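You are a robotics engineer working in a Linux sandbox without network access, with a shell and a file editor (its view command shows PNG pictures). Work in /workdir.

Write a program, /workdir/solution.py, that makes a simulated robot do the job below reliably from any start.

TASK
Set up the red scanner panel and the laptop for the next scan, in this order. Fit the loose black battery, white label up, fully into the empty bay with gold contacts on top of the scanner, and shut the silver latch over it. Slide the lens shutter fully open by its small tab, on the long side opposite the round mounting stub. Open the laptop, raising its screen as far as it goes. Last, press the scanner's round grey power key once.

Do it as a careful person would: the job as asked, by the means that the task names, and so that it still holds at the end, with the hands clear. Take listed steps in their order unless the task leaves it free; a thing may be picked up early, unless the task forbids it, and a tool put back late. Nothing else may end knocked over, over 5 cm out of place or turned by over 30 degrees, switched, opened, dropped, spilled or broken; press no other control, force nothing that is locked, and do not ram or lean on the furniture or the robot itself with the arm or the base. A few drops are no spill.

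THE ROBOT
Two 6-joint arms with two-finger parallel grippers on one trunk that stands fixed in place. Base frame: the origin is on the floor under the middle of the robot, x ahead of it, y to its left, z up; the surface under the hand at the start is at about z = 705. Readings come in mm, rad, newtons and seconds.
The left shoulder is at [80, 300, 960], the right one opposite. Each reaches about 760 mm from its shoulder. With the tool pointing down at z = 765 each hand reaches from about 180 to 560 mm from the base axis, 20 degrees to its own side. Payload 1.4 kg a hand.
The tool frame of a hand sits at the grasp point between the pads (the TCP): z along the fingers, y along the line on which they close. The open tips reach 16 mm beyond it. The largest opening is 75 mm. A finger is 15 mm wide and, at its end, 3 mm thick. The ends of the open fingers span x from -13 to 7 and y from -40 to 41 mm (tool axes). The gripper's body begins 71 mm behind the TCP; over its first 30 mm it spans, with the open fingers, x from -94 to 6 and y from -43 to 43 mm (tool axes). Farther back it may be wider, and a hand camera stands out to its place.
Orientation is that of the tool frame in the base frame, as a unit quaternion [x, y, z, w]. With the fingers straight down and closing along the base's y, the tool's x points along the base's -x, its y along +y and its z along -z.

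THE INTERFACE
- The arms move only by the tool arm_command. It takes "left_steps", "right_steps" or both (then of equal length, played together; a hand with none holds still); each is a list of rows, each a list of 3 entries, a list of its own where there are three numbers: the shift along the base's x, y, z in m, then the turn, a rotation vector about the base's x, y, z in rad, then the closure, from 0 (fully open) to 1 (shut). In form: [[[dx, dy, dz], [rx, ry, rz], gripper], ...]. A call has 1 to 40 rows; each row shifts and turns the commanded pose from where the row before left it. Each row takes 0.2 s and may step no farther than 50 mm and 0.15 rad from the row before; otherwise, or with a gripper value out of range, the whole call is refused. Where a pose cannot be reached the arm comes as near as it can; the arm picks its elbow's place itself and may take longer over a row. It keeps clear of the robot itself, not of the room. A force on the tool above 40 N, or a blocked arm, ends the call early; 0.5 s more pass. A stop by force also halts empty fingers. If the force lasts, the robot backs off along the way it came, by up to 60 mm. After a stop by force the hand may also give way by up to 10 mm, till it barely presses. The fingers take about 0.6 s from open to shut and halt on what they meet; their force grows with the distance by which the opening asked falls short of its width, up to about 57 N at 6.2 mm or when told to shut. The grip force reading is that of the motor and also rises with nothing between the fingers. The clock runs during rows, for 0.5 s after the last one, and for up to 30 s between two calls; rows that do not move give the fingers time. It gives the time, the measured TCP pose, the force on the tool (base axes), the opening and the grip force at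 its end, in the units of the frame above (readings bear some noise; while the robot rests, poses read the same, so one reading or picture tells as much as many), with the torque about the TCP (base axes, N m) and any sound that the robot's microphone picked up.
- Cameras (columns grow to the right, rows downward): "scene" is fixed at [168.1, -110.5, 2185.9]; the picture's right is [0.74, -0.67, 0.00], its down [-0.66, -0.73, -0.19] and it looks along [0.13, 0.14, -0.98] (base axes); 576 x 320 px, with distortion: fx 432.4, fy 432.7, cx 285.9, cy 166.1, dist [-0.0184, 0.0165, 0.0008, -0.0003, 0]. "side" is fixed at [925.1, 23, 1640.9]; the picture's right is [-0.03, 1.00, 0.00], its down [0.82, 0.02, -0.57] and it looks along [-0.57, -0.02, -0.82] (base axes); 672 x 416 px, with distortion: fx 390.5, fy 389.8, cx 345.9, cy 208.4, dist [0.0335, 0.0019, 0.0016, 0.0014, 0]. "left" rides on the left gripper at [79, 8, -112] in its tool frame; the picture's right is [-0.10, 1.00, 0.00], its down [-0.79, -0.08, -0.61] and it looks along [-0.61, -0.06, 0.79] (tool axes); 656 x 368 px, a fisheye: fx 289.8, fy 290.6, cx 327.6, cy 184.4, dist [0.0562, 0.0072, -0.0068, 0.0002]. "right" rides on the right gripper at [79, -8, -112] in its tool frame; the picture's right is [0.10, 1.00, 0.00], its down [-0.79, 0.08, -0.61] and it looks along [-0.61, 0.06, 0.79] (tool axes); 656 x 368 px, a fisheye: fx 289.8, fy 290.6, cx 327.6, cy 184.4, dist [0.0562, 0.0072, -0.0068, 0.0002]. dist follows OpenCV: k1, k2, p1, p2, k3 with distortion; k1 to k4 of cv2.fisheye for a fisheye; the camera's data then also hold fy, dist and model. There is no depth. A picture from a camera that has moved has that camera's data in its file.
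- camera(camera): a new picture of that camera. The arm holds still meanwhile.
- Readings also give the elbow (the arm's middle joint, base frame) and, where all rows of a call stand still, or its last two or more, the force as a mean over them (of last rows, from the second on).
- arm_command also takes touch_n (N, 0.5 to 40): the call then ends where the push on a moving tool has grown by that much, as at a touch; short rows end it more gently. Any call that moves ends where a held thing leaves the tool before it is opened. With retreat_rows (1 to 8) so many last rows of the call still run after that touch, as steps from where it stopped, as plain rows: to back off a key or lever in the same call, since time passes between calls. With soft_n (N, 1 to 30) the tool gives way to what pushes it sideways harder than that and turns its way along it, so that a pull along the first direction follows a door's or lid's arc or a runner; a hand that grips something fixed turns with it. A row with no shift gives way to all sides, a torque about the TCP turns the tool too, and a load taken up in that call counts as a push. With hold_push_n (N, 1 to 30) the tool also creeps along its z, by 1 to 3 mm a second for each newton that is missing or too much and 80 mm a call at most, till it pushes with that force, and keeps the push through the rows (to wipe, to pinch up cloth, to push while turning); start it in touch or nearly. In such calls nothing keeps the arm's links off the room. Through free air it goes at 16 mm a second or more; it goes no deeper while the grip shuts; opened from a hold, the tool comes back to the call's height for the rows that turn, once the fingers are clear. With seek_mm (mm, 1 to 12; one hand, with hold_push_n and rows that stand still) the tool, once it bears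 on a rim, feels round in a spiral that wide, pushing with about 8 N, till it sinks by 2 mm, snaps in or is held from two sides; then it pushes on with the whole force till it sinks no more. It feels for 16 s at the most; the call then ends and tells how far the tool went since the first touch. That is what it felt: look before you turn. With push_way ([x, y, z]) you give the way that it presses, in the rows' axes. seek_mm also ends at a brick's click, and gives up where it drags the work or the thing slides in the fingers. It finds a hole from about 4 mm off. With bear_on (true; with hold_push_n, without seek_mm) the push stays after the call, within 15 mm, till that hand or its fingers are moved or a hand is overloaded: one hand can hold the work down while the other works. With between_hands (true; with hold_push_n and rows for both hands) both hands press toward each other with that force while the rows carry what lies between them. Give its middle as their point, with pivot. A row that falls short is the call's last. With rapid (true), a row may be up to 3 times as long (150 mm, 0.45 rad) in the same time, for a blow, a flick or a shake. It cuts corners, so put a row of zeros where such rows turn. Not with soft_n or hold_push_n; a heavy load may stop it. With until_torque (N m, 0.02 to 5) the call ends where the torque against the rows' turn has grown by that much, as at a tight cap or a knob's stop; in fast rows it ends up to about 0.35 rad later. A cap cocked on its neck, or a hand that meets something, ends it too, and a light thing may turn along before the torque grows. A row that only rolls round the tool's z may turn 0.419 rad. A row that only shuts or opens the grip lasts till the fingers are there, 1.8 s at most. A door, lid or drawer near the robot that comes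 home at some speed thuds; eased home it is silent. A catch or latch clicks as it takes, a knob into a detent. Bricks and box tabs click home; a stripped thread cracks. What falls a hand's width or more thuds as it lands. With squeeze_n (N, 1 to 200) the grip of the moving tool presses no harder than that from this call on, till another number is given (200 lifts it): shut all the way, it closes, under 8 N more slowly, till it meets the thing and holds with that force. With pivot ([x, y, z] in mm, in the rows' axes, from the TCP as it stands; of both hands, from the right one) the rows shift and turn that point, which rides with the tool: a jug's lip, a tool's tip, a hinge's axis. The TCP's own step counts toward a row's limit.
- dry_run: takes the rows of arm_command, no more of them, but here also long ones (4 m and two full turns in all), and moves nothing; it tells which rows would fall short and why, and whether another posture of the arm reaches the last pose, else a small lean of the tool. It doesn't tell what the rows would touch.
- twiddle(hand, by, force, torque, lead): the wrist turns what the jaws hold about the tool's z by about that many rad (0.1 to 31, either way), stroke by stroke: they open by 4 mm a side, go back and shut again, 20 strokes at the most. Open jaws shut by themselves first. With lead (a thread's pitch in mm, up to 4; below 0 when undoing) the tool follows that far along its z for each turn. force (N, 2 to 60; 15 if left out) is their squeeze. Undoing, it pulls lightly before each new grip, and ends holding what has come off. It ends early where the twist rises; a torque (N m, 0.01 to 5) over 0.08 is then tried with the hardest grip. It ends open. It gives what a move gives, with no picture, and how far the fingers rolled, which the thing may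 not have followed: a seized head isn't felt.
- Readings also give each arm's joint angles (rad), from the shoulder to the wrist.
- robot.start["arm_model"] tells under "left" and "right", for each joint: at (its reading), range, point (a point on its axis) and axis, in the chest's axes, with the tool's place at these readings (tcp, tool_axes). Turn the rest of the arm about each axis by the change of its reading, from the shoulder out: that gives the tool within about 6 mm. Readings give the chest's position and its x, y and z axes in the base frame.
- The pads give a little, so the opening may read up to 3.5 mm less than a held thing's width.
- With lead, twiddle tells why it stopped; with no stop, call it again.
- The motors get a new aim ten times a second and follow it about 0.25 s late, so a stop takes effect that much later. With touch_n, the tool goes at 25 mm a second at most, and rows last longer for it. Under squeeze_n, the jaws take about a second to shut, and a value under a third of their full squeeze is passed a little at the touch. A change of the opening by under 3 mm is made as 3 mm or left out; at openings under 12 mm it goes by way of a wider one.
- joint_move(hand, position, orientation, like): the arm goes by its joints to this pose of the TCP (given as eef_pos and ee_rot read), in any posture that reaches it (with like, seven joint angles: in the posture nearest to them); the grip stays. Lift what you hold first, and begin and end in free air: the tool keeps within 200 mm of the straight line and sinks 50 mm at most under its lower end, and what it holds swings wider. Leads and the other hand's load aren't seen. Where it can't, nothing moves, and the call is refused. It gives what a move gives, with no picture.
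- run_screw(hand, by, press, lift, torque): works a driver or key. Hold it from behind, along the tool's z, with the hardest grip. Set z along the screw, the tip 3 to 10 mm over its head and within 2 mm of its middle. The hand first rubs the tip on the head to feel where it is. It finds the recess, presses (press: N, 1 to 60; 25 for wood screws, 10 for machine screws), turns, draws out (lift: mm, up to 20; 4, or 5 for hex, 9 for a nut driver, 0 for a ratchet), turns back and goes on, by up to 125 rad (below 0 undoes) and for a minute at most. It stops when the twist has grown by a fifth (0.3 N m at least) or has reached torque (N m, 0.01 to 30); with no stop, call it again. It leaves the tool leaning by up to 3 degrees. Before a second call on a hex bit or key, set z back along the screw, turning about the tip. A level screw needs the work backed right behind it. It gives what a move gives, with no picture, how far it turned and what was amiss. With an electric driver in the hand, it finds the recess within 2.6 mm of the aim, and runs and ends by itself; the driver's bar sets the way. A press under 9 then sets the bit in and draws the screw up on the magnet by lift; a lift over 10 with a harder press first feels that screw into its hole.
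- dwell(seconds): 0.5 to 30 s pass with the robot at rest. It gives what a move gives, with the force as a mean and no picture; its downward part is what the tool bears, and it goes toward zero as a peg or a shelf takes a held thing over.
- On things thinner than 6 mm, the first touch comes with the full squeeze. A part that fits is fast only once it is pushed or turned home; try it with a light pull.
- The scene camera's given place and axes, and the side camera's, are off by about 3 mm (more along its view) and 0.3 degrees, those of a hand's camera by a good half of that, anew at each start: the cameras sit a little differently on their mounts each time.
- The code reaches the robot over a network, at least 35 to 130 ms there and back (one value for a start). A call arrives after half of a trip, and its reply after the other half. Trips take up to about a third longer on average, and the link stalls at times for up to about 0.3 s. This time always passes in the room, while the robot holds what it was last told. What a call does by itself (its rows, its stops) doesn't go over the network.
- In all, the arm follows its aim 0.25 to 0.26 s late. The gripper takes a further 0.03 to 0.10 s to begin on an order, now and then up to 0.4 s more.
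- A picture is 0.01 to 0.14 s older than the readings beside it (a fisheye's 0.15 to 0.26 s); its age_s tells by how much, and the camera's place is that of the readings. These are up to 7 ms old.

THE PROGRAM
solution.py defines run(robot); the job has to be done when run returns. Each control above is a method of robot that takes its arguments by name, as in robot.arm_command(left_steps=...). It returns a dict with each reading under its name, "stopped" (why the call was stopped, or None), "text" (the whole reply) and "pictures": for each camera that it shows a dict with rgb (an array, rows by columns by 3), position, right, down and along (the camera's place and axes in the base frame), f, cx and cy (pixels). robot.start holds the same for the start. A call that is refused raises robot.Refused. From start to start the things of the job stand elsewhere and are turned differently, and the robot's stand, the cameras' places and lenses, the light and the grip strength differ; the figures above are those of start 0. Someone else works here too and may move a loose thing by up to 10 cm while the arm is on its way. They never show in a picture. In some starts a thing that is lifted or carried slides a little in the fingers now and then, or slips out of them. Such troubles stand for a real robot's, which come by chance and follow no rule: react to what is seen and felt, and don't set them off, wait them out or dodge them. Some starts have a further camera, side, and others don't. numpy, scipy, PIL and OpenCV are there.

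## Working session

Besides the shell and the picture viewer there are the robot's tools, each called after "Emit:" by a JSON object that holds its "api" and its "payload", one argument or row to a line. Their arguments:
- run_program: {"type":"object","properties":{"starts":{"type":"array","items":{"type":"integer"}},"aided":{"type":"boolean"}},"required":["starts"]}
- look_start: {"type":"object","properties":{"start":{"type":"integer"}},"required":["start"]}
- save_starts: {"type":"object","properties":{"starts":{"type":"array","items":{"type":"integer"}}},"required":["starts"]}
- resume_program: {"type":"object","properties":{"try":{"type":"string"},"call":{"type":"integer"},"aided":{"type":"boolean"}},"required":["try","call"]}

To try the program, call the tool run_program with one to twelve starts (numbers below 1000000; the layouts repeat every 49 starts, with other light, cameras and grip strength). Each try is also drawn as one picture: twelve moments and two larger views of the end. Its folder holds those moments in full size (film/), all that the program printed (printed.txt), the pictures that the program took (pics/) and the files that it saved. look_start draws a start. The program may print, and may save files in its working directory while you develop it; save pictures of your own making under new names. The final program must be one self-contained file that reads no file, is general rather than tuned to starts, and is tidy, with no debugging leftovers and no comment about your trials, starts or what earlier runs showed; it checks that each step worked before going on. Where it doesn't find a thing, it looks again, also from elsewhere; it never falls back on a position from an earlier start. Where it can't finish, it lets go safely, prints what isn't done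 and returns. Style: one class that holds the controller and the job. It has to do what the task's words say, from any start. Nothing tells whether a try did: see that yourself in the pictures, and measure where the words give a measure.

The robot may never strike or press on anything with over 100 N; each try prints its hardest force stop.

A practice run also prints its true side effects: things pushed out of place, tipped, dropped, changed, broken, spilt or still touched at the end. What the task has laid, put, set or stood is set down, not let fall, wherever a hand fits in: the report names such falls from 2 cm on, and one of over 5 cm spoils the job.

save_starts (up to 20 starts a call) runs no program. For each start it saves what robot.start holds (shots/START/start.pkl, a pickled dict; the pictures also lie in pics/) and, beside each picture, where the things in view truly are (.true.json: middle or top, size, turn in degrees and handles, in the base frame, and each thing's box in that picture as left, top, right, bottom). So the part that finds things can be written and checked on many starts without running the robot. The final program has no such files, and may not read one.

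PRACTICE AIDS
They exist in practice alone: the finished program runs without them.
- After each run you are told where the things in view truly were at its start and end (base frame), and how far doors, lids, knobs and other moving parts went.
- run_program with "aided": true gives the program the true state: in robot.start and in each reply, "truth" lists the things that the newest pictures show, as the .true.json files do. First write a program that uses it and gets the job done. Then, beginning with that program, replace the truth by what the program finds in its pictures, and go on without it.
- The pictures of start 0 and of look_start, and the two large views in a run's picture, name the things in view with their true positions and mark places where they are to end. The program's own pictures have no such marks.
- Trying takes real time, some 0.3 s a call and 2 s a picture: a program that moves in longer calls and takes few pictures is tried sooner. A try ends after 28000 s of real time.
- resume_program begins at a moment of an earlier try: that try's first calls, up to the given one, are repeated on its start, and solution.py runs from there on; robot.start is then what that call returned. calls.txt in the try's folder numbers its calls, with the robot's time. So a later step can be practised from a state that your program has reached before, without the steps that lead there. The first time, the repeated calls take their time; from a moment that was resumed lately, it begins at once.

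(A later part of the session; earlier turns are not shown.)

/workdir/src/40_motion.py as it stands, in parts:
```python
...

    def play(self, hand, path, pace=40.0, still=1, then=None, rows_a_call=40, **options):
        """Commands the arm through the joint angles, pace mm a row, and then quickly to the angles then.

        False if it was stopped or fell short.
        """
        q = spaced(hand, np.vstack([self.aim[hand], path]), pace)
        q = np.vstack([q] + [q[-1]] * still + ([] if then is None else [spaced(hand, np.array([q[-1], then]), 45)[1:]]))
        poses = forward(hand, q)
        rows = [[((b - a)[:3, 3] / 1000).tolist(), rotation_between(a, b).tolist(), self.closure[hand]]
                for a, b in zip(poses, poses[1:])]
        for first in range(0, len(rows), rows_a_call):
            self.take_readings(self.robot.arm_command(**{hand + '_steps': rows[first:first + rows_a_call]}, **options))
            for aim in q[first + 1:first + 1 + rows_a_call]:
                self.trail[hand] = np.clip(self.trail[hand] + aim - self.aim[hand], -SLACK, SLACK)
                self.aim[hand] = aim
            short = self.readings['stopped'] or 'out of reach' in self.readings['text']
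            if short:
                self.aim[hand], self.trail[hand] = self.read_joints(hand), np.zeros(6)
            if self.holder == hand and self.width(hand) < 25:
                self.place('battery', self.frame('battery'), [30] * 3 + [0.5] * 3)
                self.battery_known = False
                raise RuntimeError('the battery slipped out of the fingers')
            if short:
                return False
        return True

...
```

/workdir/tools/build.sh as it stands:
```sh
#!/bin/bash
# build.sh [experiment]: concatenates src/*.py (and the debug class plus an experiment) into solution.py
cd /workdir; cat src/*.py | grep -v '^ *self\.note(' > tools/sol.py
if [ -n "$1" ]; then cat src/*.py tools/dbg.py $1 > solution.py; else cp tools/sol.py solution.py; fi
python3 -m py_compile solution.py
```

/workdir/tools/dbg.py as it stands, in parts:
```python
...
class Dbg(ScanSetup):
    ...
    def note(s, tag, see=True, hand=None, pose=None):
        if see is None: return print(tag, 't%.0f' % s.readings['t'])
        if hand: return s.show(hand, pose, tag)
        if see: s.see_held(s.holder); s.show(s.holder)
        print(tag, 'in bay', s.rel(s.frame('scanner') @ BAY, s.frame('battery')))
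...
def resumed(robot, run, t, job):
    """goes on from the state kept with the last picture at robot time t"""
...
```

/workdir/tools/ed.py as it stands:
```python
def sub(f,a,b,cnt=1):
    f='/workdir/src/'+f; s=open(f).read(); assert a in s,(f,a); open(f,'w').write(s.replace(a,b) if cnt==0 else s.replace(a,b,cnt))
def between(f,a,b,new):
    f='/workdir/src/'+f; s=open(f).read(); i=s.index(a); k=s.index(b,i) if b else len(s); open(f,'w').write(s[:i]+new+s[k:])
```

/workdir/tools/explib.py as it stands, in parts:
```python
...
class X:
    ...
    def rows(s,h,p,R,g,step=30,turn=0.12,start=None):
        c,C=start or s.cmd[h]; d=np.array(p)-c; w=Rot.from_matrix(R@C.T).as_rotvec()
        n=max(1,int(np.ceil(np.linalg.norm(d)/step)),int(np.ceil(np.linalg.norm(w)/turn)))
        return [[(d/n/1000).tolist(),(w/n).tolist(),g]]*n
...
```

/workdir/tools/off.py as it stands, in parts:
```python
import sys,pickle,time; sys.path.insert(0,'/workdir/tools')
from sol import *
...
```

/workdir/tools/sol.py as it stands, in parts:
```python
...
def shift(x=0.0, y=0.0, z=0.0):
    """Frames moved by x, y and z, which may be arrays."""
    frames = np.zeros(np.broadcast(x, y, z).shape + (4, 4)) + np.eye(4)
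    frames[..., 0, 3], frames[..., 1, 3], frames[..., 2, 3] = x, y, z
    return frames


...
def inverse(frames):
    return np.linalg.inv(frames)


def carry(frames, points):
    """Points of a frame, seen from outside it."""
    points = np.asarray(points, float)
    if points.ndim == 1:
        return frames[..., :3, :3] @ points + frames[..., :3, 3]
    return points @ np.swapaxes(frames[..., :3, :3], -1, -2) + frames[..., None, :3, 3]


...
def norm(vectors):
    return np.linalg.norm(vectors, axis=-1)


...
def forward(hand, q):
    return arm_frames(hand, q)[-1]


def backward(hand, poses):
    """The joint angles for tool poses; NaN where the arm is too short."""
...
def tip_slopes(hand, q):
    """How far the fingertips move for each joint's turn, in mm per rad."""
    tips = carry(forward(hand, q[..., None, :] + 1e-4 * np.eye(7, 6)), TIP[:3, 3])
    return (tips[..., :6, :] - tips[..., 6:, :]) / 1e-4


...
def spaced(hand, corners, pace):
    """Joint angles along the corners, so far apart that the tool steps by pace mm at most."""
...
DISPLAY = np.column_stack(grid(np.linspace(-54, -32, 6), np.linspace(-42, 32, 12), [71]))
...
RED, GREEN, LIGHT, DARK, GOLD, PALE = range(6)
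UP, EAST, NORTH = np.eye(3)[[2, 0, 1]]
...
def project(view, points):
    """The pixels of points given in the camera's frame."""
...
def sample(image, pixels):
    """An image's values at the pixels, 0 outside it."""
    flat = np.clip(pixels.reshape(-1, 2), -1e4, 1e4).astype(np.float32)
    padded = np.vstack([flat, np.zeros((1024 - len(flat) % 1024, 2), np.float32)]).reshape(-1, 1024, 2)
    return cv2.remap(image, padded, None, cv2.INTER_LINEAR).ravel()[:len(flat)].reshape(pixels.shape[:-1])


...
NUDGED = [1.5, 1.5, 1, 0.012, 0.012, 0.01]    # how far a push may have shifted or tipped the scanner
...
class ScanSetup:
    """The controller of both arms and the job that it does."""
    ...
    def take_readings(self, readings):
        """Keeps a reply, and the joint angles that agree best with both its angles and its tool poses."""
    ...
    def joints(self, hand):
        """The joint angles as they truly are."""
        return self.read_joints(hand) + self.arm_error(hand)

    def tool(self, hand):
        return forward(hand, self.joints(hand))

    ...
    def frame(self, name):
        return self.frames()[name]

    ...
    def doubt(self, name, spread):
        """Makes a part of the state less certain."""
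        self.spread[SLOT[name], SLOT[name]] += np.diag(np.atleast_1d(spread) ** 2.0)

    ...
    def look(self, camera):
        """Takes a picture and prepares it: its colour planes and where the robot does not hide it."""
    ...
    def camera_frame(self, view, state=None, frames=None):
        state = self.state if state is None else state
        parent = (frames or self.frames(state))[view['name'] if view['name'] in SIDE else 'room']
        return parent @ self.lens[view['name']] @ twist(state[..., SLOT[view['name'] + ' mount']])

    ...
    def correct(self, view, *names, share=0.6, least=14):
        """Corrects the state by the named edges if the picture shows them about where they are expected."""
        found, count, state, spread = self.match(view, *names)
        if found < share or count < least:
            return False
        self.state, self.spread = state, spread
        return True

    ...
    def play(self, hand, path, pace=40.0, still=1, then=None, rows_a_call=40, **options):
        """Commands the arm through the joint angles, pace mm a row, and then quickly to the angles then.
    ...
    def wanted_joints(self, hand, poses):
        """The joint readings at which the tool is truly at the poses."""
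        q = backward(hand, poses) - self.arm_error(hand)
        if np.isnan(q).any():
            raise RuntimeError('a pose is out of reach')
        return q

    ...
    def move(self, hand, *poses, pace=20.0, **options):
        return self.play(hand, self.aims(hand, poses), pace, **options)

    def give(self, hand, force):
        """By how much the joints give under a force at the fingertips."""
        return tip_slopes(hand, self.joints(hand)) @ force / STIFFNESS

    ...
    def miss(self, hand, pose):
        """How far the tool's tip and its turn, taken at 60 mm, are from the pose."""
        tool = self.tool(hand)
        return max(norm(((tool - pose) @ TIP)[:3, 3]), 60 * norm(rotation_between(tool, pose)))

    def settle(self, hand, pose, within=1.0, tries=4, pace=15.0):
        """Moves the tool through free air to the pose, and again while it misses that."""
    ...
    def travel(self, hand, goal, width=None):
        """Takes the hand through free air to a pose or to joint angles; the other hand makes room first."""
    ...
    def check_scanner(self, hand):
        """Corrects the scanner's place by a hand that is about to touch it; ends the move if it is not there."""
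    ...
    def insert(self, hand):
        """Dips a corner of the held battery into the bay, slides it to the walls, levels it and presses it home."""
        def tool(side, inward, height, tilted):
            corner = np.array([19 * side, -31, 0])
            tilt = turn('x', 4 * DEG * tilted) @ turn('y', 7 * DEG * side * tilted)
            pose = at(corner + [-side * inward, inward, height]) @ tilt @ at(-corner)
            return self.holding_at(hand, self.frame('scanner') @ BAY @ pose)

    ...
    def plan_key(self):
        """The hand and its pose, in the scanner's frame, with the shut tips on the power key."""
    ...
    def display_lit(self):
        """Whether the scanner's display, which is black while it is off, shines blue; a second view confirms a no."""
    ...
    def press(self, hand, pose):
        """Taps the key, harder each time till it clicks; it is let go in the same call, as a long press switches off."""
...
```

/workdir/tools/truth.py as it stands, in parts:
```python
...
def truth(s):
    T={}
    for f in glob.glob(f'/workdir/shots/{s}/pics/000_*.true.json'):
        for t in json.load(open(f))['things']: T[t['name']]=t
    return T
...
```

Emit:
{"api": "resume_program", "payload": {
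  "try": "028_start134",
  "call": 169
}}

```text
start 134: the program ran to its end; ended at 447 s after 185 calls; force stops 0; side effects: none; picture: runs/030_start134/film.png
truly, at the start (base frame, mm): red scanner panel middle [603.0, -156.0, 755.0], turned 162.0 degrees; battery latch middle [598.0, -210.0, 811.0], turned to 90.0 degrees (shut 0.0, open 90.0); lens shutter middle [488.0, -105.0, 742.0], slid to 0.0 (shut 0.0, open 34.0); laptop lid middle [410.0, 287.0, 815.0], turned to 30.0 degrees (shut 0.0, open 110.0); scanner power key middle [678.0, -52.0, 775.0], slid to -0.0 (shut 0.0, open 2.0); laptop space key middle [354.0, 248.0, 738.0], slid to -0.0 (shut 0.0, open 2.0); laptop middle [382.0, 264.0, 725.0], turned 3.0 degrees; laptop enter key middle [490.0, 292.0, 738.0], slid to -0.0 (shut 0.0, open 2.0); battery pack middle [350.0, -150.0, 720.0], turned 0.0 degrees; laptop power key middle [584.0, 384.0, 738.0], slid to -0.0 (shut 0.0, open 2.0); keyboard enter key middle [481.0, 575.0, 807.0], slid to -0.0 (shut 0.0, open 2.0); keyboard middle [407.0, 588.0, 798.0], turned 0.0 degrees; scanner scan key middle [666.0, -90.0, 775.0], slid to -0.0 (shut 0.0, open 2.0); computer mouse middle [651.0, 563.0, 802.0], turned 8.0 degrees; monitor middle [461.0, 769.0, 1022.0], turned -10.0 degrees
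truly, at the end (base frame, mm): red scanner panel middle [605.0, -158.0, 754.0], turned 162.0 degrees; battery latch middle [622.0, -254.0, 807.0], turned to 0.0 degrees (shut 0.0, open 90.0); lens shutter middle [478.0, -138.0, 745.0], slid to 34.0 (shut 0.0, open 34.0); laptop lid middle [401.0, 492.0, 848.0], turned to 129.9 degrees (shut 0.0, open 110.0); scanner power key middle [681.0, -55.0, 776.0], slid to -0.0 (shut 0.0, open 2.0); scanner scan key middle [668.0, -93.0, 775.0], slid to -0.0 (shut 0.0, open 2.0); battery pack middle [615.0, -272.0, 785.0], turned 162.0 degrees; monitor middle [461.0, 769.0, 1022.0], turned -10.0 degrees; keyboard middle [407.0, 588.0, 798.0], turned 0.0 degrees; laptop escape key middle [234.0, 338.0, 738.0], slid to -0.0 (shut 0.0, open 2.0); laptop space key middle [354.0, 248.0, 738.0], slid to -0.0 (shut 0.0, open 2.0); video cord middle [292.0, 816.0, 790.0]
truly, parts that move: battery latch turns from 0 (shut) to 90 (open) degrees: 90 at the start, -0 to 90 on the way, 0 at the end; lens shutter slides from 0 (shut) to 34 (open) mm: 0 at the start, 0 to 34 on the way, 34 at the end; laptop lid turns from 0 (shut) to 110 (open) degrees: 30 at the start, 30 to 129.9 on the way, 129.9 at the end; scanner power key slides from 0 (shut) to 2 (open) mm: -0 at the start, -0 to -0 on the way, -0 at the end; laptop space key slides from 0 (shut) to 2 (open) mm: -0 at the start, -0 to -0 on the way, -0 at the end; laptop enter key slides from 0 (shut) to 2 (open) mm: -0 at the start, -0 to -0 on the way, -0 at the end; laptop power key slides from 0 (shut) to 2 (open) mm: -0 at the start, -0 to -0 on the way, -0 at the end; keyboard enter key slides from 0 (shut) to 2 (open) mm: -0 at the start, -0 to -0 on the way, -0 at the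 end
```

```bash
cd /workdir && tools/pr 030_start134 140 | grep -v "  see\|^display" | sed 's/\[ */[/g; s/  */ /g; s/ F .*//' | tr '\n' ';' | sed 's/;key hold/\nkey hold/g'
```

```text
/workdir/runs/030_start134;lean 40.00000000013657 slopes [[-248. 619. 0.]; [-168. -67. -646.]; [-260. -104. -402.]; [-191. -77. -161.]; [70. -174. 0.]; [-33. -11. -27.]]
key hold 0 force 3 r t226 err [1.1 0.3 10.7] [0.2 -0.2 -0.3]; HEARD 228.6 click;key 2.7 s r t229 err [19.1 9.5 24.7] [1.8 -6.3 0.8];LIT False
key hold 2 force 3 r t243 err [-2.4 0.9 6.4] [-0.2 0.3 0.1]; HEARD 245.9 click;key 2.8 s r t246 err [22.2 7.6 31.4] [2.2 -6.5 0.4];LIT False
key hold 4 force 3 r t257 err [-1.2 0.4 10. ] [-0. 0.2 0.3]; HEARD 260.4 click;key 3.1 s r t260 err [19.1 7.8 28.9] [1.6 -5.8 0.1];LIT True
key hold 0 force 6 r t271 err [0. 0. 11.4] [0.1 -0.3 -0.2]; HEARD 274.0 click;key 3.4 s r t274 err [19.8 9. 26.1] [2. -5.7 0.8];LIT False
key hold 2 force 6 r t288 err [0.1 -0.4 9.2] [-0. 0.1 -0.1]; HEARD 292.5 click;key 4.0 s r t292 err [17.4 6.8 19.9] [1.8 -5.4 0.2];LIT False
key hold 4 force 6 r t307 err [-1.8 -0.1 6.1] [-0.2 0.5 0. ]; HEARD 311.2 click;key 4.2 s r t311 err [18.7 8.7 24.8] [2. -5.6 0.6];LIT False
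key hold 0 force 3 r t324 err [0.5 0.9 10. ] [0.1 -0.1 0.1]; HEARD 326.6 click;key 2.8 s r t327 err [17.4 8. 22.7] [1.7 -5.4 0.4];LIT True
key hold 2 force 3 r t338 err [-0.4 -0.1 7.3] [-0.1 0.1 -0. ]; HEARD 341.5 click;key 3.0 s r t342 err [17.5 8.3 22.9] [1.9 -5.1 0.5];LIT True
key hold 4 force 3 r t352 err [0.5 1.1 11.3] [-0.1 -0.1 0.2]; HEARD 355.2 click;key 3.6 s r t355 err [19.3 6.3 22.6] [1.9 -5.6 -0.3];LIT True
key hold 0 force 6 r t367 err [-0.8 1.3 8.5] [0.1 0.2 0.4]; HEARD 370.6 click;key 3.4 s r t371 err [15.4 4.1 16.7] [1.4 -4.7 -0.5];LIT False
key hold 2 force 6 r t385 err [-1.7 0.5 5.9] [-0.1 0.6 0.2]; HEARD 389.3 click;key 4.0 s r t389 err [17.6 5.8 22.6] [1.7 -5.5 -0.2];LIT False
key hold 4 force 6 r t403 err [0.3 -0.7 9.8] [0.2 -0.1 -0.1]; HEARD 406.9 click;key 4.2 s r t407 err [17. 8. 21.4] [1.4 -5.6 0.6];LIT False
key hold 15 force 6 r t418 err [0.4 -0.4 10.9] [-0. -0.1 0. ]; HEARD 423.7 click;key 6.2 s r t424 err [16.3 6.4 19.3] [1.9 -5. 0.5];LIT False
key hold 15 force 3 r t438 err [-0.4 -1.1 10.3] [-0.2 0.5 -0.1]; HEARD 444.3 click;key 5.8 s r t444 err [15.5 5. 17.8] [1.5 -5.2 0.2];LIT True;
```

```bash
cd /workdir && cat > exp/e14.py <<'E'
def run(robot): resumed(robot, '028_start134', 219.1, job)
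def job(j):
    hand, pose = j.plan_key()
    j.closure[hand] = 1.0
    def peek(tag):
        view = ScanSetup.look(j, hand)
        pixels = project(view, carry(inverse(j.camera_frame(view)) @ j.frame('scanner'), DISPLAY))
        blue = -sample(view['planes'][GOLD], pixels)[sample(view['free'], pixels) > 0.9]
        print('%s t%.1f n%d blue %.2f depth %s Fz %s z %.1f' % (tag, j.readings['t'], len(blue), np.median(np.r_[blue, 0]), j.truth.get('scanner power key', {}).get('now'), j.readings[hand + '_ft_force'][2], (j.tool(hand) - down)[2, 3]))
    for hold, step in ((0, 1.5), (12, 1.5), (0, 3)):
        j.travel(hand, j.frame('scanner') @ shift(z=45) @ pose, 0)
        j.check_scanner(hand)
        j.settle(hand, j.frame('scanner') @ shift(z=22) @ pose, 1.5, 3)
        j.check_scanner(hand)
        down = j.frame('scanner') @ shift(z=-2) @ pose
        j.settle(hand, shift(z=10) @ down, 1.5, 3)
        j.move(hand, shift(z=4) @ down, pace=8); peek('hover')
        up = j.give(hand, UP)
        for k in range(int(7.5 / step)):
            j.play(hand, [j.aim[hand] - step * up], 20, still=0); peek('down %d' % k)
        for k in range(hold):
            time.sleep(0.17 + 0.05 * (k % 3)); peek('hold')
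        for k in range(int(12 / step)):
            j.play(hand, [j.aim[hand] + step * up], 20, still=0); peek('up %d' % k)
        j.move(hand, shift(z=50) @ down); peek('end')
E
tools/build.sh exp/e14.py
```

```text
(no output)
```

Emit:
{"api": "resume_program", "payload": {
  "try": "028_start134",
  "call": 169,
  "aided": true
}}

```text
start 134: the program ran to its end; ended at 284 s after 114 calls; force stops 0; side effects: none; picture: runs/031_start134/film.png
truly, at the start (base frame, mm): red scanner panel middle [603.0, -156.0, 755.0], turned 162.0 degrees; battery latch middle [598.0, -210.0, 811.0], turned to 90.0 degrees (shut 0.0, open 90.0); lens shutter middle [488.0, -105.0, 742.0], slid to 0.0 (shut 0.0, open 34.0); laptop lid middle [410.0, 287.0, 815.0], turned to 30.0 degrees (shut 0.0, open 110.0); scanner power key middle [678.0, -52.0, 775.0], slid to -0.0 (shut 0.0, open 2.0); laptop space key middle [354.0, 248.0, 738.0], slid to -0.0 (shut 0.0, open 2.0); laptop middle [382.0, 264.0, 725.0], turned 3.0 degrees; laptop enter key middle [490.0, 292.0, 738.0], slid to -0.0 (shut 0.0, open 2.0); battery pack middle [350.0, -150.0, 720.0], turned 0.0 degrees; laptop power key middle [584.0, 384.0, 738.0], slid to -0.0 (shut 0.0, open 2.0); keyboard enter key middle [481.0, 575.0, 807.0], slid to -0.0 (shut 0.0, open 2.0); keyboard middle [407.0, 588.0, 798.0], turned 0.0 degrees; scanner scan key middle [666.0, -90.0, 775.0], slid to -0.0 (shut 0.0, open 2.0); computer mouse middle [651.0, 563.0, 802.0], turned 8.0 degrees; monitor middle [461.0, 769.0, 1022.0], turned -10.0 degrees
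truly, at the end (base frame, mm): red scanner panel middle [605.0, -158.0, 754.0], turned 162.0 degrees; battery latch middle [622.0, -254.0, 807.0], turned to 0.0 degrees (shut 0.0, open 90.0); lens shutter middle [478.0, -138.0, 745.0], slid to 34.0 (shut 0.0, open 34.0); laptop lid middle [401.0, 492.0, 848.0], turned to 129.9 degrees (shut 0.0, open 110.0); scanner power key middle [681.0, -55.0, 776.0], slid to -0.0 (shut 0.0, open 2.0); scanner scan key middle [668.0, -93.0, 775.0], slid to -0.0 (shut 0.0, open 2.0); battery pack middle [615.0, -272.0, 785.0], turned 162.0 degrees; monitor middle [461.0, 769.0, 1022.0], turned -10.0 degrees; keyboard middle [407.0, 588.0, 798.0], turned 0.0 degrees; laptop escape key middle [234.0, 338.0, 738.0], slid to -0.0 (shut 0.0, open 2.0); laptop enter key middle [490.0, 292.0, 738.0], slid to -0.0 (shut 0.0, open 2.0); laptop space key middle [354.0, 248.0, 738.0], slid to -0.0 (shut 0.0, open 2.0); laptop middle [381.0, 264.0, 725.0], turned 3.0 degrees; video cord middle [292.0, 816.0, 790.0]
truly, parts that move: battery latch turns from 0 (shut) to 90 (open) degrees: 90 at the start, -0 to 90 on the way, 0 at the end; lens shutter slides from 0 (shut) to 34 (open) mm: 0 at the start, 0 to 34 on the way, 34 at the end; laptop lid turns from 0 (shut) to 110 (open) degrees: 30 at the start, 30 to 129.9 on the way, 129.9 at the end; scanner power key slides from 0 (shut) to 2 (open) mm: -0 at the start, -0 to 1.5 on the way, -0 at the end; laptop space key slides from 0 (shut) to 2 (open) mm: -0 at the start, -0 to -0 on the way, -0 at the end; laptop enter key slides from 0 (shut) to 2 (open) mm: -0 at the start, -0 to -0 on the way, -0 at the end; laptop power key slides from 0 (shut) to 2 (open) mm: -0 at the start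, -0 to -0 on the way, -0 at the end; keyboard enter key slides from 0 (shut) to 2 (open) mm: -0 at the start, -0 to -0 on the way, -0 at the end
```

```bash
cd /workdir && tools/pr 031_start134 140 | grep -v "  see\|^display\|!!"
```

```text
/workdir/runs/031_start134
hover t227.1 n43 blue -0.00 depth -0.0 Fz 0.4 z 3.4
  HEARD 228.0 click
down 0 t228.0 n45 blue 0.13 depth 1.5 Fz 2.3 z 1.4
down 1 t228.8 n42 blue 0.14 depth 1.5 Fz 4.8 z 0.4
down 2 t229.7 n43 blue 0.14 depth 1.5 Fz 4.4 z -0.1
down 3 t230.6 n42 blue 0.14 depth 1.5 Fz 7.5 z -1.4
down 4 t231.5 n39 blue 0.15 depth 1.5 Fz 9.6 z -2.3
up 0 t232.5 n44 blue 0.14 depth 1.5 Fz 8.3 z -1.0
up 1 t233.4 n41 blue 0.15 depth 1.5 Fz 7.4 z -1.0
up 2 t234.3 n41 blue 0.15 depth 1.5 Fz 4.0 z 0.2
up 3 t235.2 n41 blue 0.14 depth 1.5 Fz 3.6 z 0.4
up 4 t236.2 n41 blue -0.00 depth 0.9 Fz -0.2 z 2.4
up 5 t237.2 n42 blue -0.00 depth -0.0 Fz -1.9 z 5.1
up 6 t238.1 n41 blue -0.00 depth -0.0 Fz -2.7 z 10.3
up 7 t239.0 n36 blue -0.00 depth -0.0 Fz -3.1 z 20.6
end t240.3 n37 blue 0.00 depth -0.0 Fz -2.0 z 54.2
hover t249.4 n44 blue -0.00 depth -0.0 Fz 2.1 z 5.5
  HEARD 250.3 click
down 0 t250.3 n44 blue 0.15 depth 1.5 Fz 2.8 z 0.3
down 1 t251.2 n45 blue 0.15 depth 1.5 Fz 5.2 z -0.3
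down 2 t252.1 n44 blue 0.14 depth 1.5 Fz 5.3 z -1.1
down 3 t253.0 n45 blue 0.14 depth 1.5 Fz 7.1 z -2.1
down 4 t253.9 n44 blue 0.15 depth 1.5 Fz 9.0 z -2.4
hold t253.9 n44 blue 0.15 depth 1.5 Fz 9.0 z -2.4
hold t253.9 n44 blue 0.14 depth 1.5 Fz 9.0 z -2.4
hold t253.9 n44 blue 0.15 depth 1.5 Fz 9.0 z -2.4
hold t253.9 n44 blue 0.14 depth 1.5 Fz 9.0 z -2.4
hold t253.9 n44 blue 0.15 depth 1.5 Fz 9.0 z -2.4
hold t253.9 n44 blue 0.14 depth 1.5 Fz 9.0 z -2.4
hold t253.9 n44 blue 0.14 depth 1.5 Fz 9.0 z -2.3
hold t253.9 n44 blue 0.15 depth 1.5 Fz 9.0 z -2.3
hold t253.9 n44 blue 0.15 depth 1.5 Fz 9.0 z -2.3
hold t253.9 n44 blue 0.15 depth 1.5 Fz 9.0 z -2.3
hold t253.9 n44 blue 0.15 depth 1.5 Fz 9.0 z -2.3
hold t253.9 n44 blue 0.15 depth 1.5 Fz 9.0 z -2.3
up 0 t258.8 n44 blue 0.15 depth 1.5 Fz 7.1 z -1.8
up 1 t259.8 n44 blue 0.15 depth 1.5 Fz 7.8 z -1.3
up 2 t260.6 n44 blue 0.16 depth 1.5 Fz 5.8 z -0.2
up 3 t261.6 n44 blue 0.16 depth 1.5 Fz 2.8 z 0.3
up 4 t262.4 n47 blue -0.00 depth 1.1 Fz 1.2 z 1.8
up 5 t263.3 n41 blue -0.00 depth -0.0 Fz -2.1 z 7.0
up 6 t264.2 n41 blue -0.00 depth -0.0 Fz -1.3 z 14.4
up 7 t265.1 n36 blue -0.00 depth -0.0 Fz -1.3 z 22.6
end t266.4 n38 blue 0.00 depth -0.0 Fz -1.2 z 53.8
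hover t275.6 n43 blue -0.00 depth 0.0 Fz 0.8 z 2.6
  HEARD 276.8 click
down 0 t276.8 n42 blue 0.14 depth 1.5 Fz 5.7 z -1.0
down 1 t278.0 n44 blue 0.14 depth 1.5 Fz 6.4 z -2.2
up 0 t279.1 n43 blue 0.15 depth 1.5 Fz 4.1 z -0.9
up 1 t280.3 n41 blue -0.00 depth 1.5 Fz 2.3 z 0.5
up 2 t281.4 n41 blue 0.16 depth -0.0 Fz -2.4 z 10.1
up 3 t282.6 n30 blue 0.13 depth -0.0 Fz -2.7 z 41.3
end t283.9 n39 blue 0.13 depth -0.0 Fz -1.7 z 48.3
```

```bash
cd /workdir
python3 - <<'E'
import sys; sys.path.insert(0,'/workdir/tools')
from ed import *
sub('40_motion.py','''    def play(self, hand, path, pace=40.0, still=1, then=None, rows_a_call=40, **options):
        """Commands the arm through the joint angles, pace mm a row, and then quickly to the angles then.

        False if it was stopped or fell short.
        """
        q = spaced(hand, np.vstack([self.aim[hand], path]), pace)
        q = np.vstack([q] + [q[-1]] * still + ([] if then is None else [spaced(hand, np.array([q[-1], then]), 45)[1:]]))
''','''    def play(self, hand, path, pace=40.0, still=1, then=(), **options):
        """Commands the arm through the joint angles, pace mm a row, and then through those in then, a row each.

        False if it was stopped or fell short.
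        """
        q = spaced(hand, np.vstack([self.aim[hand], path]), pace)
        q = np.vstack([q, *[q[-1]] * still, *then])
''')
sub('40_motion.py','''        for first in range(0, len(rows), rows_a_call):
            self.take_readings(self.robot.arm_command(**{hand + '_steps': rows[first:first + rows_a_call]}, **options))
            for aim in q[first + 1:first + 1 + rows_a_call]:
''','''        for first in range(0, len(rows), 40):
            self.take_readings(self.robot.arm_command(**{hand + '_steps': rows[first:first + 40]}, **options))
            for aim in q[first + 1:first + 41]:
''')
E
cat > exp/e14.py <<'E'
def run(robot): resumed(robot, '028_start134', 219.1, job)
def job(j):
    hand, pose = j.plan_key()
    j.closure[hand] = 1.0
    lit = False
    for way in 'BA':
      for force, hold in ((3, 0), (3, 2), (6, 0), (6, 2), (6, 4), (3, 4), (6, 1), (3, 1)):
        j.travel(hand, j.frame('scanner') @ shift(z=45) @ pose, 0)
        j.settle(hand, j.frame('scanner') @ shift(z=22) @ pose, 1.5, 3)
        j.heard = ''
        j.check_scanner(hand)
        down = j.frame('scanner') @ shift(z=-2) @ pose
        j.settle(hand, shift(z=10) @ down, 1.5, 3)
        j.note('key %s hold %d force %d' % (way, hold, force), False, hand, down)
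        aims = j.aims(hand, [down])
        up = j.give(hand, UP)
        bottom = aims[-1] - force * up
        if way == 'B': top = bottom + 135 * up / norm(tip_slopes(hand, j.joints(hand)).T @ up)
        else: top = backward(hand, shift(z=135) @ forward(hand, bottom))
        t = j.readings['t']
        j.play(hand, aims + [bottom], 12, still=hold, then=[top, top], rapid=True)
        j.note('key %.1f s' % (j.readings['t'] - t), False, hand, down)
        j.doubt('scanner', NUDGED)
        now = j.display_lit(); print('GOOD' if now != lit else 'BAD'); lit = now
E
tools/build.sh exp/e14.py
```

```text
(no output)
```

Emit:
{"api": "resume_program", "payload": {
  "try": "028_start134",
  "call": 169
}}

```text
start 134: the program ran to its end; ended at 422 s after 169 calls; force stops 3, the hardest at 40 N; side effects: none; picture: runs/032_start134/film.png
truly, at the start (base frame, mm): red scanner panel middle [603.0, -156.0, 755.0], turned 162.0 degrees; battery latch middle [598.0, -210.0, 811.0], turned to 90.0 degrees (shut 0.0, open 90.0); lens shutter middle [488.0, -105.0, 742.0], slid to 0.0 (shut 0.0, open 34.0); laptop lid middle [410.0, 287.0, 815.0], turned to 30.0 degrees (shut 0.0, open 110.0); scanner power key middle [678.0, -52.0, 775.0], slid to -0.0 (shut 0.0, open 2.0); laptop space key middle [354.0, 248.0, 738.0], slid to -0.0 (shut 0.0, open 2.0); laptop middle [382.0, 264.0, 725.0], turned 3.0 degrees; laptop enter key middle [490.0, 292.0, 738.0], slid to -0.0 (shut 0.0, open 2.0); battery pack middle [350.0, -150.0, 720.0], turned 0.0 degrees; laptop power key middle [584.0, 384.0, 738.0], slid to -0.0 (shut 0.0, open 2.0); keyboard enter key middle [481.0, 575.0, 807.0], slid to -0.0 (shut 0.0, open 2.0); keyboard middle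 [407.0, 588.0, 798.0], turned 0.0 degrees; scanner scan key middle [666.0, -90.0, 775.0], slid to -0.0 (shut 0.0, open 2.0); computer mouse middle [651.0, 563.0, 802.0], turned 8.0 degrees; monitor middle [461.0, 769.0, 1022.0], turned -10.0 degrees
truly, at the end (base frame, mm): red scanner panel middle [604.0, -158.0, 754.0], turned 162.0 degrees; battery latch middle [622.0, -254.0, 807.0], turned to 0.0 degrees (shut 0.0, open 90.0); lens shutter middle [478.0, -138.0, 745.0], slid to 34.0 (shut 0.0, open 34.0); laptop lid middle [401.0, 492.0, 848.0], turned to 129.9 degrees (shut 0.0, open 110.0); scanner power key middle [680.0, -55.0, 776.0], slid to -0.0 (shut 0.0, open 2.0); scanner scan key middle [668.0, -93.0, 775.0], slid to -0.0 (shut 0.0, open 2.0); battery pack middle [615.0, -273.0, 785.0], turned 162.0 degrees; keyboard middle [407.0, 588.0, 798.0], turned 0.0 degrees; monitor middle [461.0, 769.0, 1022.0], turned -10.0 degrees; laptop escape key middle [234.0, 338.0, 738.0], slid to -0.0 (shut 0.0, open 2.0); laptop space key middle [354.0, 248.0, 738.0], slid to -0.0 (shut 0.0, open 2.0); video cord middle [292.0, 816.0, 790.0]; laptop middle [381.0, 264.0, 725.0], turned 3.0 degrees
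truly, parts that move: battery latch turns from 0 (shut) to 90 (open) degrees: 90 at the start, -0 to 90 on the way, 0 at the end; lens shutter slides from 0 (shut) to 34 (open) mm: 0 at the start, 0 to 34 on the way, 34 at the end; laptop lid turns from 0 (shut) to 110 (open) degrees: 30 at the start, 30 to 129.9 on the way, 129.9 at the end; scanner power key slides from 0 (shut) to 2 (open) mm: -0 at the start, -0 to 1 on the way, -0 at the end; laptop space key slides from 0 (shut) to 2 (open) mm: -0 at the start, -0 to -0 on the way, -0 at the end; laptop enter key slides from 0 (shut) to 2 (open) mm: -0 at the start, -0 to -0 on the way, -0 at the end; laptop power key slides from 0 (shut) to 2 (open) mm: -0 at the start, -0 to -0 on the way, -0 at the end; keyboard enter key slides from 0 (shut) to 2 (open) mm: -0 at the start, -0 to -0 on the way, -0 at the end
```

```bash
cd /workdir && tools/pr 032_start134 140 | grep -v "  see\|^display" | sed 's/\[ */[/g; s/  */ /g; s/ F .*//' | tr '\n' ';' | sed 's/;key \([AB]\)/\nkey \1/g'
```

```text
/workdir/runs/032_start134
key B hold 0 force 3 r t226 err [0.4 0.5 10.3] [-0.1 -0.2 0.2]; HEARD 227.2 click; !! right 227.2 stopped in row 4 (right hand): the force on the tool passed its limit at 40 N (the readings are from after the stop); the c;key 1.3 s r t227 err [1.6 0.9 2.9] [0.4 -0.5 -0.1];BAD
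key B hold 2 force 3 r t241 err [-1.2 -0.3 8.5] [-0.2 0.4 0. ]; HEARD 242.8 click;key 2.2 s r t243 err [35.9 15. 62.9] [3.6 -11.7 0.7];BAD
key B hold 0 force 6 r t254 err [-0.4 -3.3 5. ] [-0.4 0.3 -0.3]; HEARD 257.1 click;key 2.6 s r t257 err [18.4 9.4 35. ] [2.6 -7.3 0.5];GOOD
key B hold 2 force 6 r t264 err [-0.3 0.8 9.6] [0.1 0.2 0.1]; HEARD 266.7 click;key 2.8 s r t267 err [23. 6.8 27.8] [1.7 -6.8 0.6];GOOD
key B hold 4 force 6 r t278 err [-0.3 -2.1 7.8] [-0.1 0.3 -0.4]; HEARD 281.3 click;key 3.2 s r t281 err [20.9 9.1 30.4] [2. -6.8 1.1];GOOD
key B hold 4 force 3 r t292 err [-0.3 0.5 9.4] [-0.1 0.1 -0.2]; HEARD 294.8 click;key 2.8 s r t295 err [34.5 13.9 55.7] [3.6 -11. 1. ];BAD
key B hold 1 force 6 r t304 err [0.1 -1.8 8.2] [-0.2 0.1 -0.2]; HEARD 304.9 click; !! right 304.9 stopped in row 5 (right hand): the force on the tool passed its limit at 40 N (the readings are from after the stop); the c;key 1.4 s r t305 err [0.6 -0.1 2.1] [-0.1 -0.2 0. ];BAD
key B hold 1 force 3 r t315 err [-0.1 0.9 9.5] [-0.1 -0.2 0. ]; HEARD 316.8 click;key 2.2 s r t317 err [31.5 10.3 56.3] [3.4 -10.8 0.7];BAD
key A hold 0 force 3 r t328 err [-1.9 0.1 6. ] [-0.1 0.3 0.3]; HEARD 329.6 click;key 2.0 s r t330 err [-12.6 -6.2 99.3] [-1.9 4.3 -0.6];GOOD
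key A hold 2 force 3 r t342 err [0. 0.2 8.8] [0. -0. -0.1]; HEARD 343.8 click;key 2.2 s r t344 err [-19.8 -8.9 96.9] [-2. 4.9 -0.1];GOOD
key A hold 0 force 6 r t351 err [-0.8 -0.3 9.5] [-0.2 0.1 0. ]; HEARD 353.6 click;key 2.4 s r t354 err [-41.5 -14.1 62.1] [-3.7 11. -0.6];GOOD
key A hold 2 force 6 r t367 err [0.6 1. 10.5] [0.2 -0. 0. ]; HEARD 368.1 click; !! right 368.1 stopped in row 4 (right hand): the force on the tool passed its limit at 40 N (the readings are from after the stop); the c;key 1.4 s r t368 err [-0.2 1.1 2.1] [0.1 0. 0.1];GOOD
key A hold 4 force 6 r t379 err [-0.7 -1.9 8. ] [-0.4 0.2 0.1]; HEARD 382.1 click;key 3.5 s r t382 err [-40.4 -14.5 63.6] [-3.9 10.5 -0.4];GOOD
key A hold 4 force 3 r t394 err [-0.5 0.7 10. ] [0.1 0.2 0.1]; HEARD 396.7 click;key 2.6 s r t397 err [-19.3 -9.2 100.4] [-2. 4.7 0. ];GOOD
key A hold 1 force 6 r t406 err [-0.1 0.7 10.7] [-0. -0.2 0.1]; HEARD 408.6 click;key 2.6 s r t409 err [-37.4 -16.2 59.8] [-4.1 11. -0.6];BAD
key A hold 1 force 3 r t418 err [-4.5 -0.5 4.7] [-0.1 1.2 0.3]; HEARD 420.1 click;key 2.2 s r t420 err [-16.9 -9.3 100.2] [-2. 4.9 -0.5];BAD;
```

```bash
cd /workdir && cat > exp/e14.py <<'E'
def run(robot): resumed(robot, '028_start134', 219.1, job)
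def job(j):
    hand, pose = j.plan_key()
    j.closure[hand] = 1.0
    def peek():
        view = ScanSetup.look(j, hand); j.correct(view, 'scanner')
        pixels = project(view, carry(inverse(j.camera_frame(view)) @ j.frame('scanner'), DISPLAY))
        blue = -sample(view['planes'][GOLD], pixels)[sample(view['free'], pixels) > 0.9]
        assert len(blue) > 10
        return np.median(blue) > 0.06
    j.travel(hand, j.frame('scanner') @ shift(z=45) @ pose, 0)
    j.settle(hand, j.frame('scanner') @ shift(z=22) @ pose, 1.5, 3)
    lit = peek()
    for way in 'ABCDE' * 7:
        down = j.frame('scanner') @ shift(z=-2) @ pose
        j.settle(hand, shift(z=8) @ down, 1.5, 3)
        up, j.heard = j.give(hand, UP), ''
        j.move(hand, down, pace=4)
        for k in range(4):
            if 'click' in j.heard: break
            j.play(hand, [j.aim[hand] - 1.0 * up], 4)
        j.play(hand, [j.aim[hand] - 1.5 * up], 8, still=0)
        mid = peek(); F = j.readings[hand + '_ft_force']
        bottom, slopes = j.aim[hand], tip_slopes(hand, j.joints(hand))
        if way == 'A': top = backward(hand, shift(z=135) @ forward(hand, bottom))
        if way == 'B': top = bottom + 135 * up / norm(slopes.T @ up)
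        if way == 'C': top = bottom + up * [0, 0, 0, 1, 1, 0] * 0.4 / norm(up[3:5])
        if way == 'D': top = backward(hand, forward(hand, bottom) @ shift(z=-135))
        if way == 'E': top = bottom + up * [0, 1, 0, 0, 0, 0] * 135 / norm(slopes[1] * up[1])
        ok = j.play(hand, [bottom], 12, still=0, then=[top, top], rapid=True)
        err = (j.tool(hand) - down)[:3, 3].round()
        j.doubt('scanner', NUDGED)
        j.move(hand, shift(z=30) @ down, pace=25)
        j.settle(hand, shift(z=22) @ down, 2.5, 2)
        end = peek()
        print('R', way, 'steps', k, 'F', F, 'press', 'ok' if mid != lit else 'BAD', 'release', 'ok' if mid == end else 'BAD', ok, err, j.heard); lit = end
E
tools/build.sh exp/e14.py
```

```text
(no output)
```

Emit:
{"api": "resume_program", "payload": {
  "try": "028_start134",
  "call": 169
}}

```text
start 134: the program ran to its end; ended at 231 s after 11 calls; force stops 0; side effects: none; picture: runs/033_start134/film.png
truly, at the start (base frame, mm): red scanner panel middle [603.0, -156.0, 755.0], turned 162.0 degrees; battery latch middle [598.0, -210.0, 811.0], turned to 90.0 degrees (shut 0.0, open 90.0); lens shutter middle [488.0, -105.0, 742.0], slid to 0.0 (shut 0.0, open 34.0); laptop lid middle [410.0, 287.0, 815.0], turned to 30.0 degrees (shut 0.0, open 110.0); scanner power key middle [678.0, -52.0, 775.0], slid to -0.0 (shut 0.0, open 2.0); laptop space key middle [354.0, 248.0, 738.0], slid to -0.0 (shut 0.0, open 2.0); laptop middle [382.0, 264.0, 725.0], turned 3.0 degrees; laptop enter key middle [490.0, 292.0, 738.0], slid to -0.0 (shut 0.0, open 2.0); battery pack middle [350.0, -150.0, 720.0], turned 0.0 degrees; laptop power key middle [584.0, 384.0, 738.0], slid to -0.0 (shut 0.0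, open 2.0); keyboard enter key middle [481.0, 575.0, 807.0], slid to -0.0 (shut 0.0, open 2.0); keyboard middle [407.0, 588.0, 798.0], turned 0.0 degrees; scanner scan key middle [666.0, -90.0, 775.0], slid to -0.0 (shut 0.0, open 2.0); computer mouse middle [651.0, 563.0, 802.0], turned 8.0 degrees; monitor middle [461.0, 769.0, 1022.0], turned -10.0 degrees
truly, at the end (base frame, mm): red scanner panel middle [604.0, -158.0, 754.0], turned 162.0 degrees; battery latch middle [622.0, -254.0, 807.0], turned to 0.0 degrees (shut 0.0, open 90.0); lens shutter middle [478.0, -138.0, 745.0], slid to 34.0 (shut 0.0, open 34.0); laptop lid middle [401.0, 492.0, 848.0], turned to 129.9 degrees (shut 0.0, open 110.0); scanner power key middle [680.0, -55.0, 776.0], slid to -0.0 (shut 0.0, open 2.0); scanner scan key middle [668.0, -93.0, 775.0], slid to -0.0 (shut 0.0, open 2.0); battery pack middle [615.0, -272.0, 785.0], turned 162.0 degrees; keyboard middle [407.0, 588.0, 798.0], turned 0.0 degrees; monitor middle [461.0, 769.0, 1022.0], turned -10.0 degrees; laptop escape key middle [234.0, 338.0, 738.0], slid to -0.0 (shut 0.0, open 2.0); laptop enter key middle [490.0, 292.0, 738.0], slid to -0.0 (shut 0.0, open 2.0); laptop space key middle [354.0, 248.0, 738.0], slid to -0.0 (shut 0.0, open 2.0); laptop middle [381.0, 264.0, 725.0], turned 3.0 degrees; video cord middle [292.0, 816.0, 790.0]
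truly, parts that move: battery latch turns from 0 (shut) to 90 (open) degrees: 90 at the start, -0 to 90 on the way, 0 at the end; lens shutter slides from 0 (shut) to 34 (open) mm: 0 at the start, 0 to 34 on the way, 34 at the end; laptop lid turns from 0 (shut) to 110 (open) degrees: 30 at the start, 30 to 129.9 on the way, 129.9 at the end; scanner power key slides from 0 (shut) to 2 (open) mm: -0 at the start, -0 to 1.5 on the way, -0 at the end; laptop space key slides from 0 (shut) to 2 (open) mm: -0 at the start, -0 to -0 on the way, -0 at the end; laptop enter key slides from 0 (shut) to 2 (open) mm: -0 at the start, -0 to -0 on the way, -0 at the end; laptop power key slides from 0 (shut) to 2 (open) mm: -0 at the start, -0 to -0 on the way, -0 at the end; keyboard enter key slides from 0 (shut) to 2 (open) mm: -0 at the start, -0 to -0 on the way, -0 at the end
```

```bash
cd /workdir && tools/pr 033_start134 140 | grep -v "  see\|^display\|HEARD" | sed 's/\[ */[/g; s/  */ /g' | sort -s -k2,2
```

```text
/workdir/runs/033_start134
 ~~~^^^
 ~~~~~~~~^^^^^^^^^^^^^^^^^^^^^^^^^^^^^^^^^^
 File "solution.py", line 1869, in resumed
 File "solution.py", line 1906, in job
 File "solution.py", line 1024, in settle
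Traceback (most recent call last):
RuntimeError: the right hand has met something
```

```bash
cd /workdir && python3 - <<'E'
s=open('exp/e14.py').read()
s=s.replace("""        j.move(hand, shift(z=30) @ down, pace=25)
""","""        j.play(hand, [hover], 30, still=3)
""").replace("""        j.settle(hand, shift(z=8) @ down, 1.5, 3)
""","""        hover = j.wanted_joints(hand, shift(z=35) @ down)
        j.settle(hand, shift(z=8) @ down, 1.5, 3)
""")
open('exp/e14.py','w').write(s)
E
tools/build.sh exp/e14.py
```

```text
(no output)
```

Emit:
{"api": "resume_program", "payload": {
  "try": "028_start134",
  "call": 169
}}

```text
start 134: the program ran to its end; ended at 307 s after 83 calls; force stops 0; side effects: none; picture: runs/034_start134/film.png
truly, at the start (base frame, mm): red scanner panel middle [603.0, -156.0, 755.0], turned 162.0 degrees; battery latch middle [598.0, -210.0, 811.0], turned to 90.0 degrees (shut 0.0, open 90.0); lens shutter middle [488.0, -105.0, 742.0], slid to 0.0 (shut 0.0, open 34.0); laptop lid middle [410.0, 287.0, 815.0], turned to 30.0 degrees (shut 0.0, open 110.0); scanner power key middle [678.0, -52.0, 775.0], slid to -0.0 (shut 0.0, open 2.0); laptop space key middle [354.0, 248.0, 738.0], slid to -0.0 (shut 0.0, open 2.0); laptop middle [382.0, 264.0, 725.0], turned 3.0 degrees; laptop enter key middle [490.0, 292.0, 738.0], slid to -0.0 (shut 0.0, open 2.0); battery pack middle [350.0, -150.0, 720.0], turned 0.0 degrees; laptop power key middle [584.0, 384.0, 738.0], slid to -0.0 (shut 0.0, open 2.0); keyboard enter key middle [481.0, 575.0, 807.0], slid to -0.0 (shut 0.0, open 2.0); keyboard middle [407.0, 588.0, 798.0], turned 0.0 degrees; scanner scan key middle [666.0, -90.0, 775.0], slid to -0.0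 (shut 0.0, open 2.0); computer mouse middle [651.0, 563.0, 802.0], turned 8.0 degrees; monitor middle [461.0, 769.0, 1022.0], turned -10.0 degrees
truly, at the end (base frame, mm): red scanner panel middle [605.0, -158.0, 754.0], turned 162.0 degrees; battery latch middle [622.0, -254.0, 807.0], turned to 0.0 degrees (shut 0.0, open 90.0); lens shutter middle [478.0, -138.0, 745.0], slid to 34.0 (shut 0.0, open 34.0); laptop lid middle [401.0, 492.0, 848.0], turned to 129.9 degrees (shut 0.0, open 110.0); scanner power key middle [680.0, -55.0, 776.0], slid to -0.0 (shut 0.0, open 2.0); scanner scan key middle [668.0, -93.0, 775.0], slid to -0.0 (shut 0.0, open 2.0); battery pack middle [615.0, -272.0, 785.0], turned 162.0 degrees; monitor middle [461.0, 769.0, 1022.0], turned -10.0 degrees; keyboard middle [407.0, 588.0, 798.0], turned 0.0 degrees; laptop escape key middle [234.0, 338.0, 738.0], slid to -0.0 (shut 0.0, open 2.0); laptop enter key middle [490.0, 292.0, 738.0], slid to -0.0 (shut 0.0, open 2.0); laptop space key middle [354.0, 248.0, 738.0], slid to -0.0 (shut 0.0, open 2.0); laptop middle [381.0, 264.0, 725.0], turned 3.0 degrees; video cord middle [292.0, 816.0, 790.0]
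truly, parts that move: battery latch turns from 0 (shut) to 90 (open) degrees: 90 at the start, -0 to 90 on the way, 0 at the end; lens shutter slides from 0 (shut) to 34 (open) mm: 0 at the start, 0 to 34 on the way, 34 at the end; laptop lid turns from 0 (shut) to 110 (open) degrees: 30 at the start, 30 to 129.9 on the way, 129.9 at the end; scanner power key slides from 0 (shut) to 2 (open) mm: -0 at the start, -0 to 1.5 on the way, -0 at the end; laptop space key slides from 0 (shut) to 2 (open) mm: -0 at the start, -0 to -0 on the way, -0 at the end; laptop enter key slides from 0 (shut) to 2 (open) mm: -0 at the start, -0 to -0 on the way, -0 at the end; laptop power key slides from 0 (shut) to 2 (open) mm: -0 at the start, -0 to -0 on the way, -0 at the end; keyboard enter key slides from 0 (shut) to 2 (open) mm: -0 at the start, -0 to -0 on the way, -0 at the end
```

```bash
cd /workdir && tools/pr 034_start134 140 | grep -v "  see\|^display\|HEARD" | sed 's/\[ */[/g; s/  */ /g' | sort -s -k2,2
```

```text
/workdir/runs/034_start134
 ~~~^^^
 ~~~~~~~~^^^^^^^^^^^^^^^^^^^^^^^^^^^^^^^^^^
 File "solution.py", line 1869, in resumed
 File "solution.py", line 1907, in job
 File "solution.py", line 1024, in settle
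Traceback (most recent call last):
R A steps 0 F [-7.3, -2.6, 3.1] press BAD release ok True [-11. -1. 115.] click
R A steps 0 F [-0.5, -0.1, 4.3] press BAD release ok True [-10. -6. 109.] click
R B steps 0 F [6.3, 2.6, 3.8] press ok release ok True [37. 14. 73.] click
R B steps 0 F [-5.0, -1.9, 4.7] press BAD release BAD True [43. 12. 76.] click
R C steps 0 F [-9.2, -3.6, 5.0] press ok release ok True [49. 15. 45.] click
R D steps 1 F [-5.0, -2.1, 4.4] press ok release ok True [-73. -60. 85.] click
R E steps 0 F [4.7, 1.0, 3.8] press ok release ok True [11. 5. 101.] click
 raise RuntimeError(f'the {hand} hand has met something')
 try: job(j)
 j.settle(hand, shift(z=22) @ down, 2.5, 2)
RuntimeError: the right hand has met something
```

```bash
cd /workdir && cat > exp/e14.py <<'E'
def run(robot): resumed(robot, '028_start134', 219.1, job)
def job(j):
    hand, pose = j.plan_key()
    j.closure[hand] = 1.0
    def peek():
        view = ScanSetup.look(j, hand); ScanSetup.correct(j, view, 'scanner')
        pixels = project(view, carry(inverse(j.camera_frame(view)) @ j.frame('scanner'), DISPLAY))
        blue = -sample(view['planes'][GOLD], pixels)[sample(view['free'], pixels) > 0.9]
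        assert len(blue) > 10
        return np.median(blue) > 0.06
    def settle(pose, within, n):
        for _ in range(n):
            if j.miss(hand, pose) > within: j.play(hand, j.aims(hand, [pose]), 10, still=2)
    j.travel(hand, j.frame('scanner') @ shift(z=45) @ pose, 0)
    settle(j.frame('scanner') @ shift(z=22) @ pose, 1.5, 3)
    lit = peek()
    for way in '1234' * 8:
        down = j.frame('scanner') @ shift(z=-2) @ pose
        hover = j.wanted_joints(hand, shift(z=35) @ down)
        settle(shift(z=9) @ down, 1.5, 3)
        up, j.heard = j.give(hand, UP), ''
        if way in '23':
            j.move(hand, shift(z=5) @ down, pace=4)
        h = (j.tool(hand) - down)[2, 3]; early = j.heard
        if way == '1':
            aims = j.aims(hand, [down]); ok = j.play(hand, aims + [aims[-1] - 4.5 * up], 4)
        if way == '2':
            a = j.aims(hand, [down])[-1]; ok = j.play(hand, [j.aim[hand]], still=0, then=[a - 3 * up, a - 5 * up, a - 5 * up])
        if way == '3':
            a = j.aims(hand, [down])[-1]; ok = j.play(hand, [j.aim[hand]], still=0, then=[a - f * up for f in (1, 2.5, 4, 5, 5)])
        if way == '4':
            aims = j.aims(hand, [shift(z=2) @ down]); ok = j.play(hand, aims, 4, still=0, then=[aims[-1] - f * up for f in (1, 3, 5, 5)])
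        mid = peek(); F = j.readings[hand + '_ft_force']; z = (j.tool(hand) - down)[2, 3]
        bottom = j.aim[hand]
        top = backward(hand, shift(z=135) @ forward(hand, bottom))
        ok2 = j.play(hand, [bottom], 12, still=0, then=[top, top], rapid=True)
        j.doubt('scanner', NUDGED)
        j.play(hand, [hover], 30, still=3)
        settle(shift(z=22) @ down, 2.5, 2)
        end = peek()
        print('R', way, 'h %.1f z %.1f' % (h, z), early, 'F', F, 'press', 'ok' if mid != lit else 'BAD', ok, 'release', 'ok' if mid == end else 'BAD', ok2, j.heard); lit = end
E
tools/build.sh exp/e14.py
```

```text
(no output)
```

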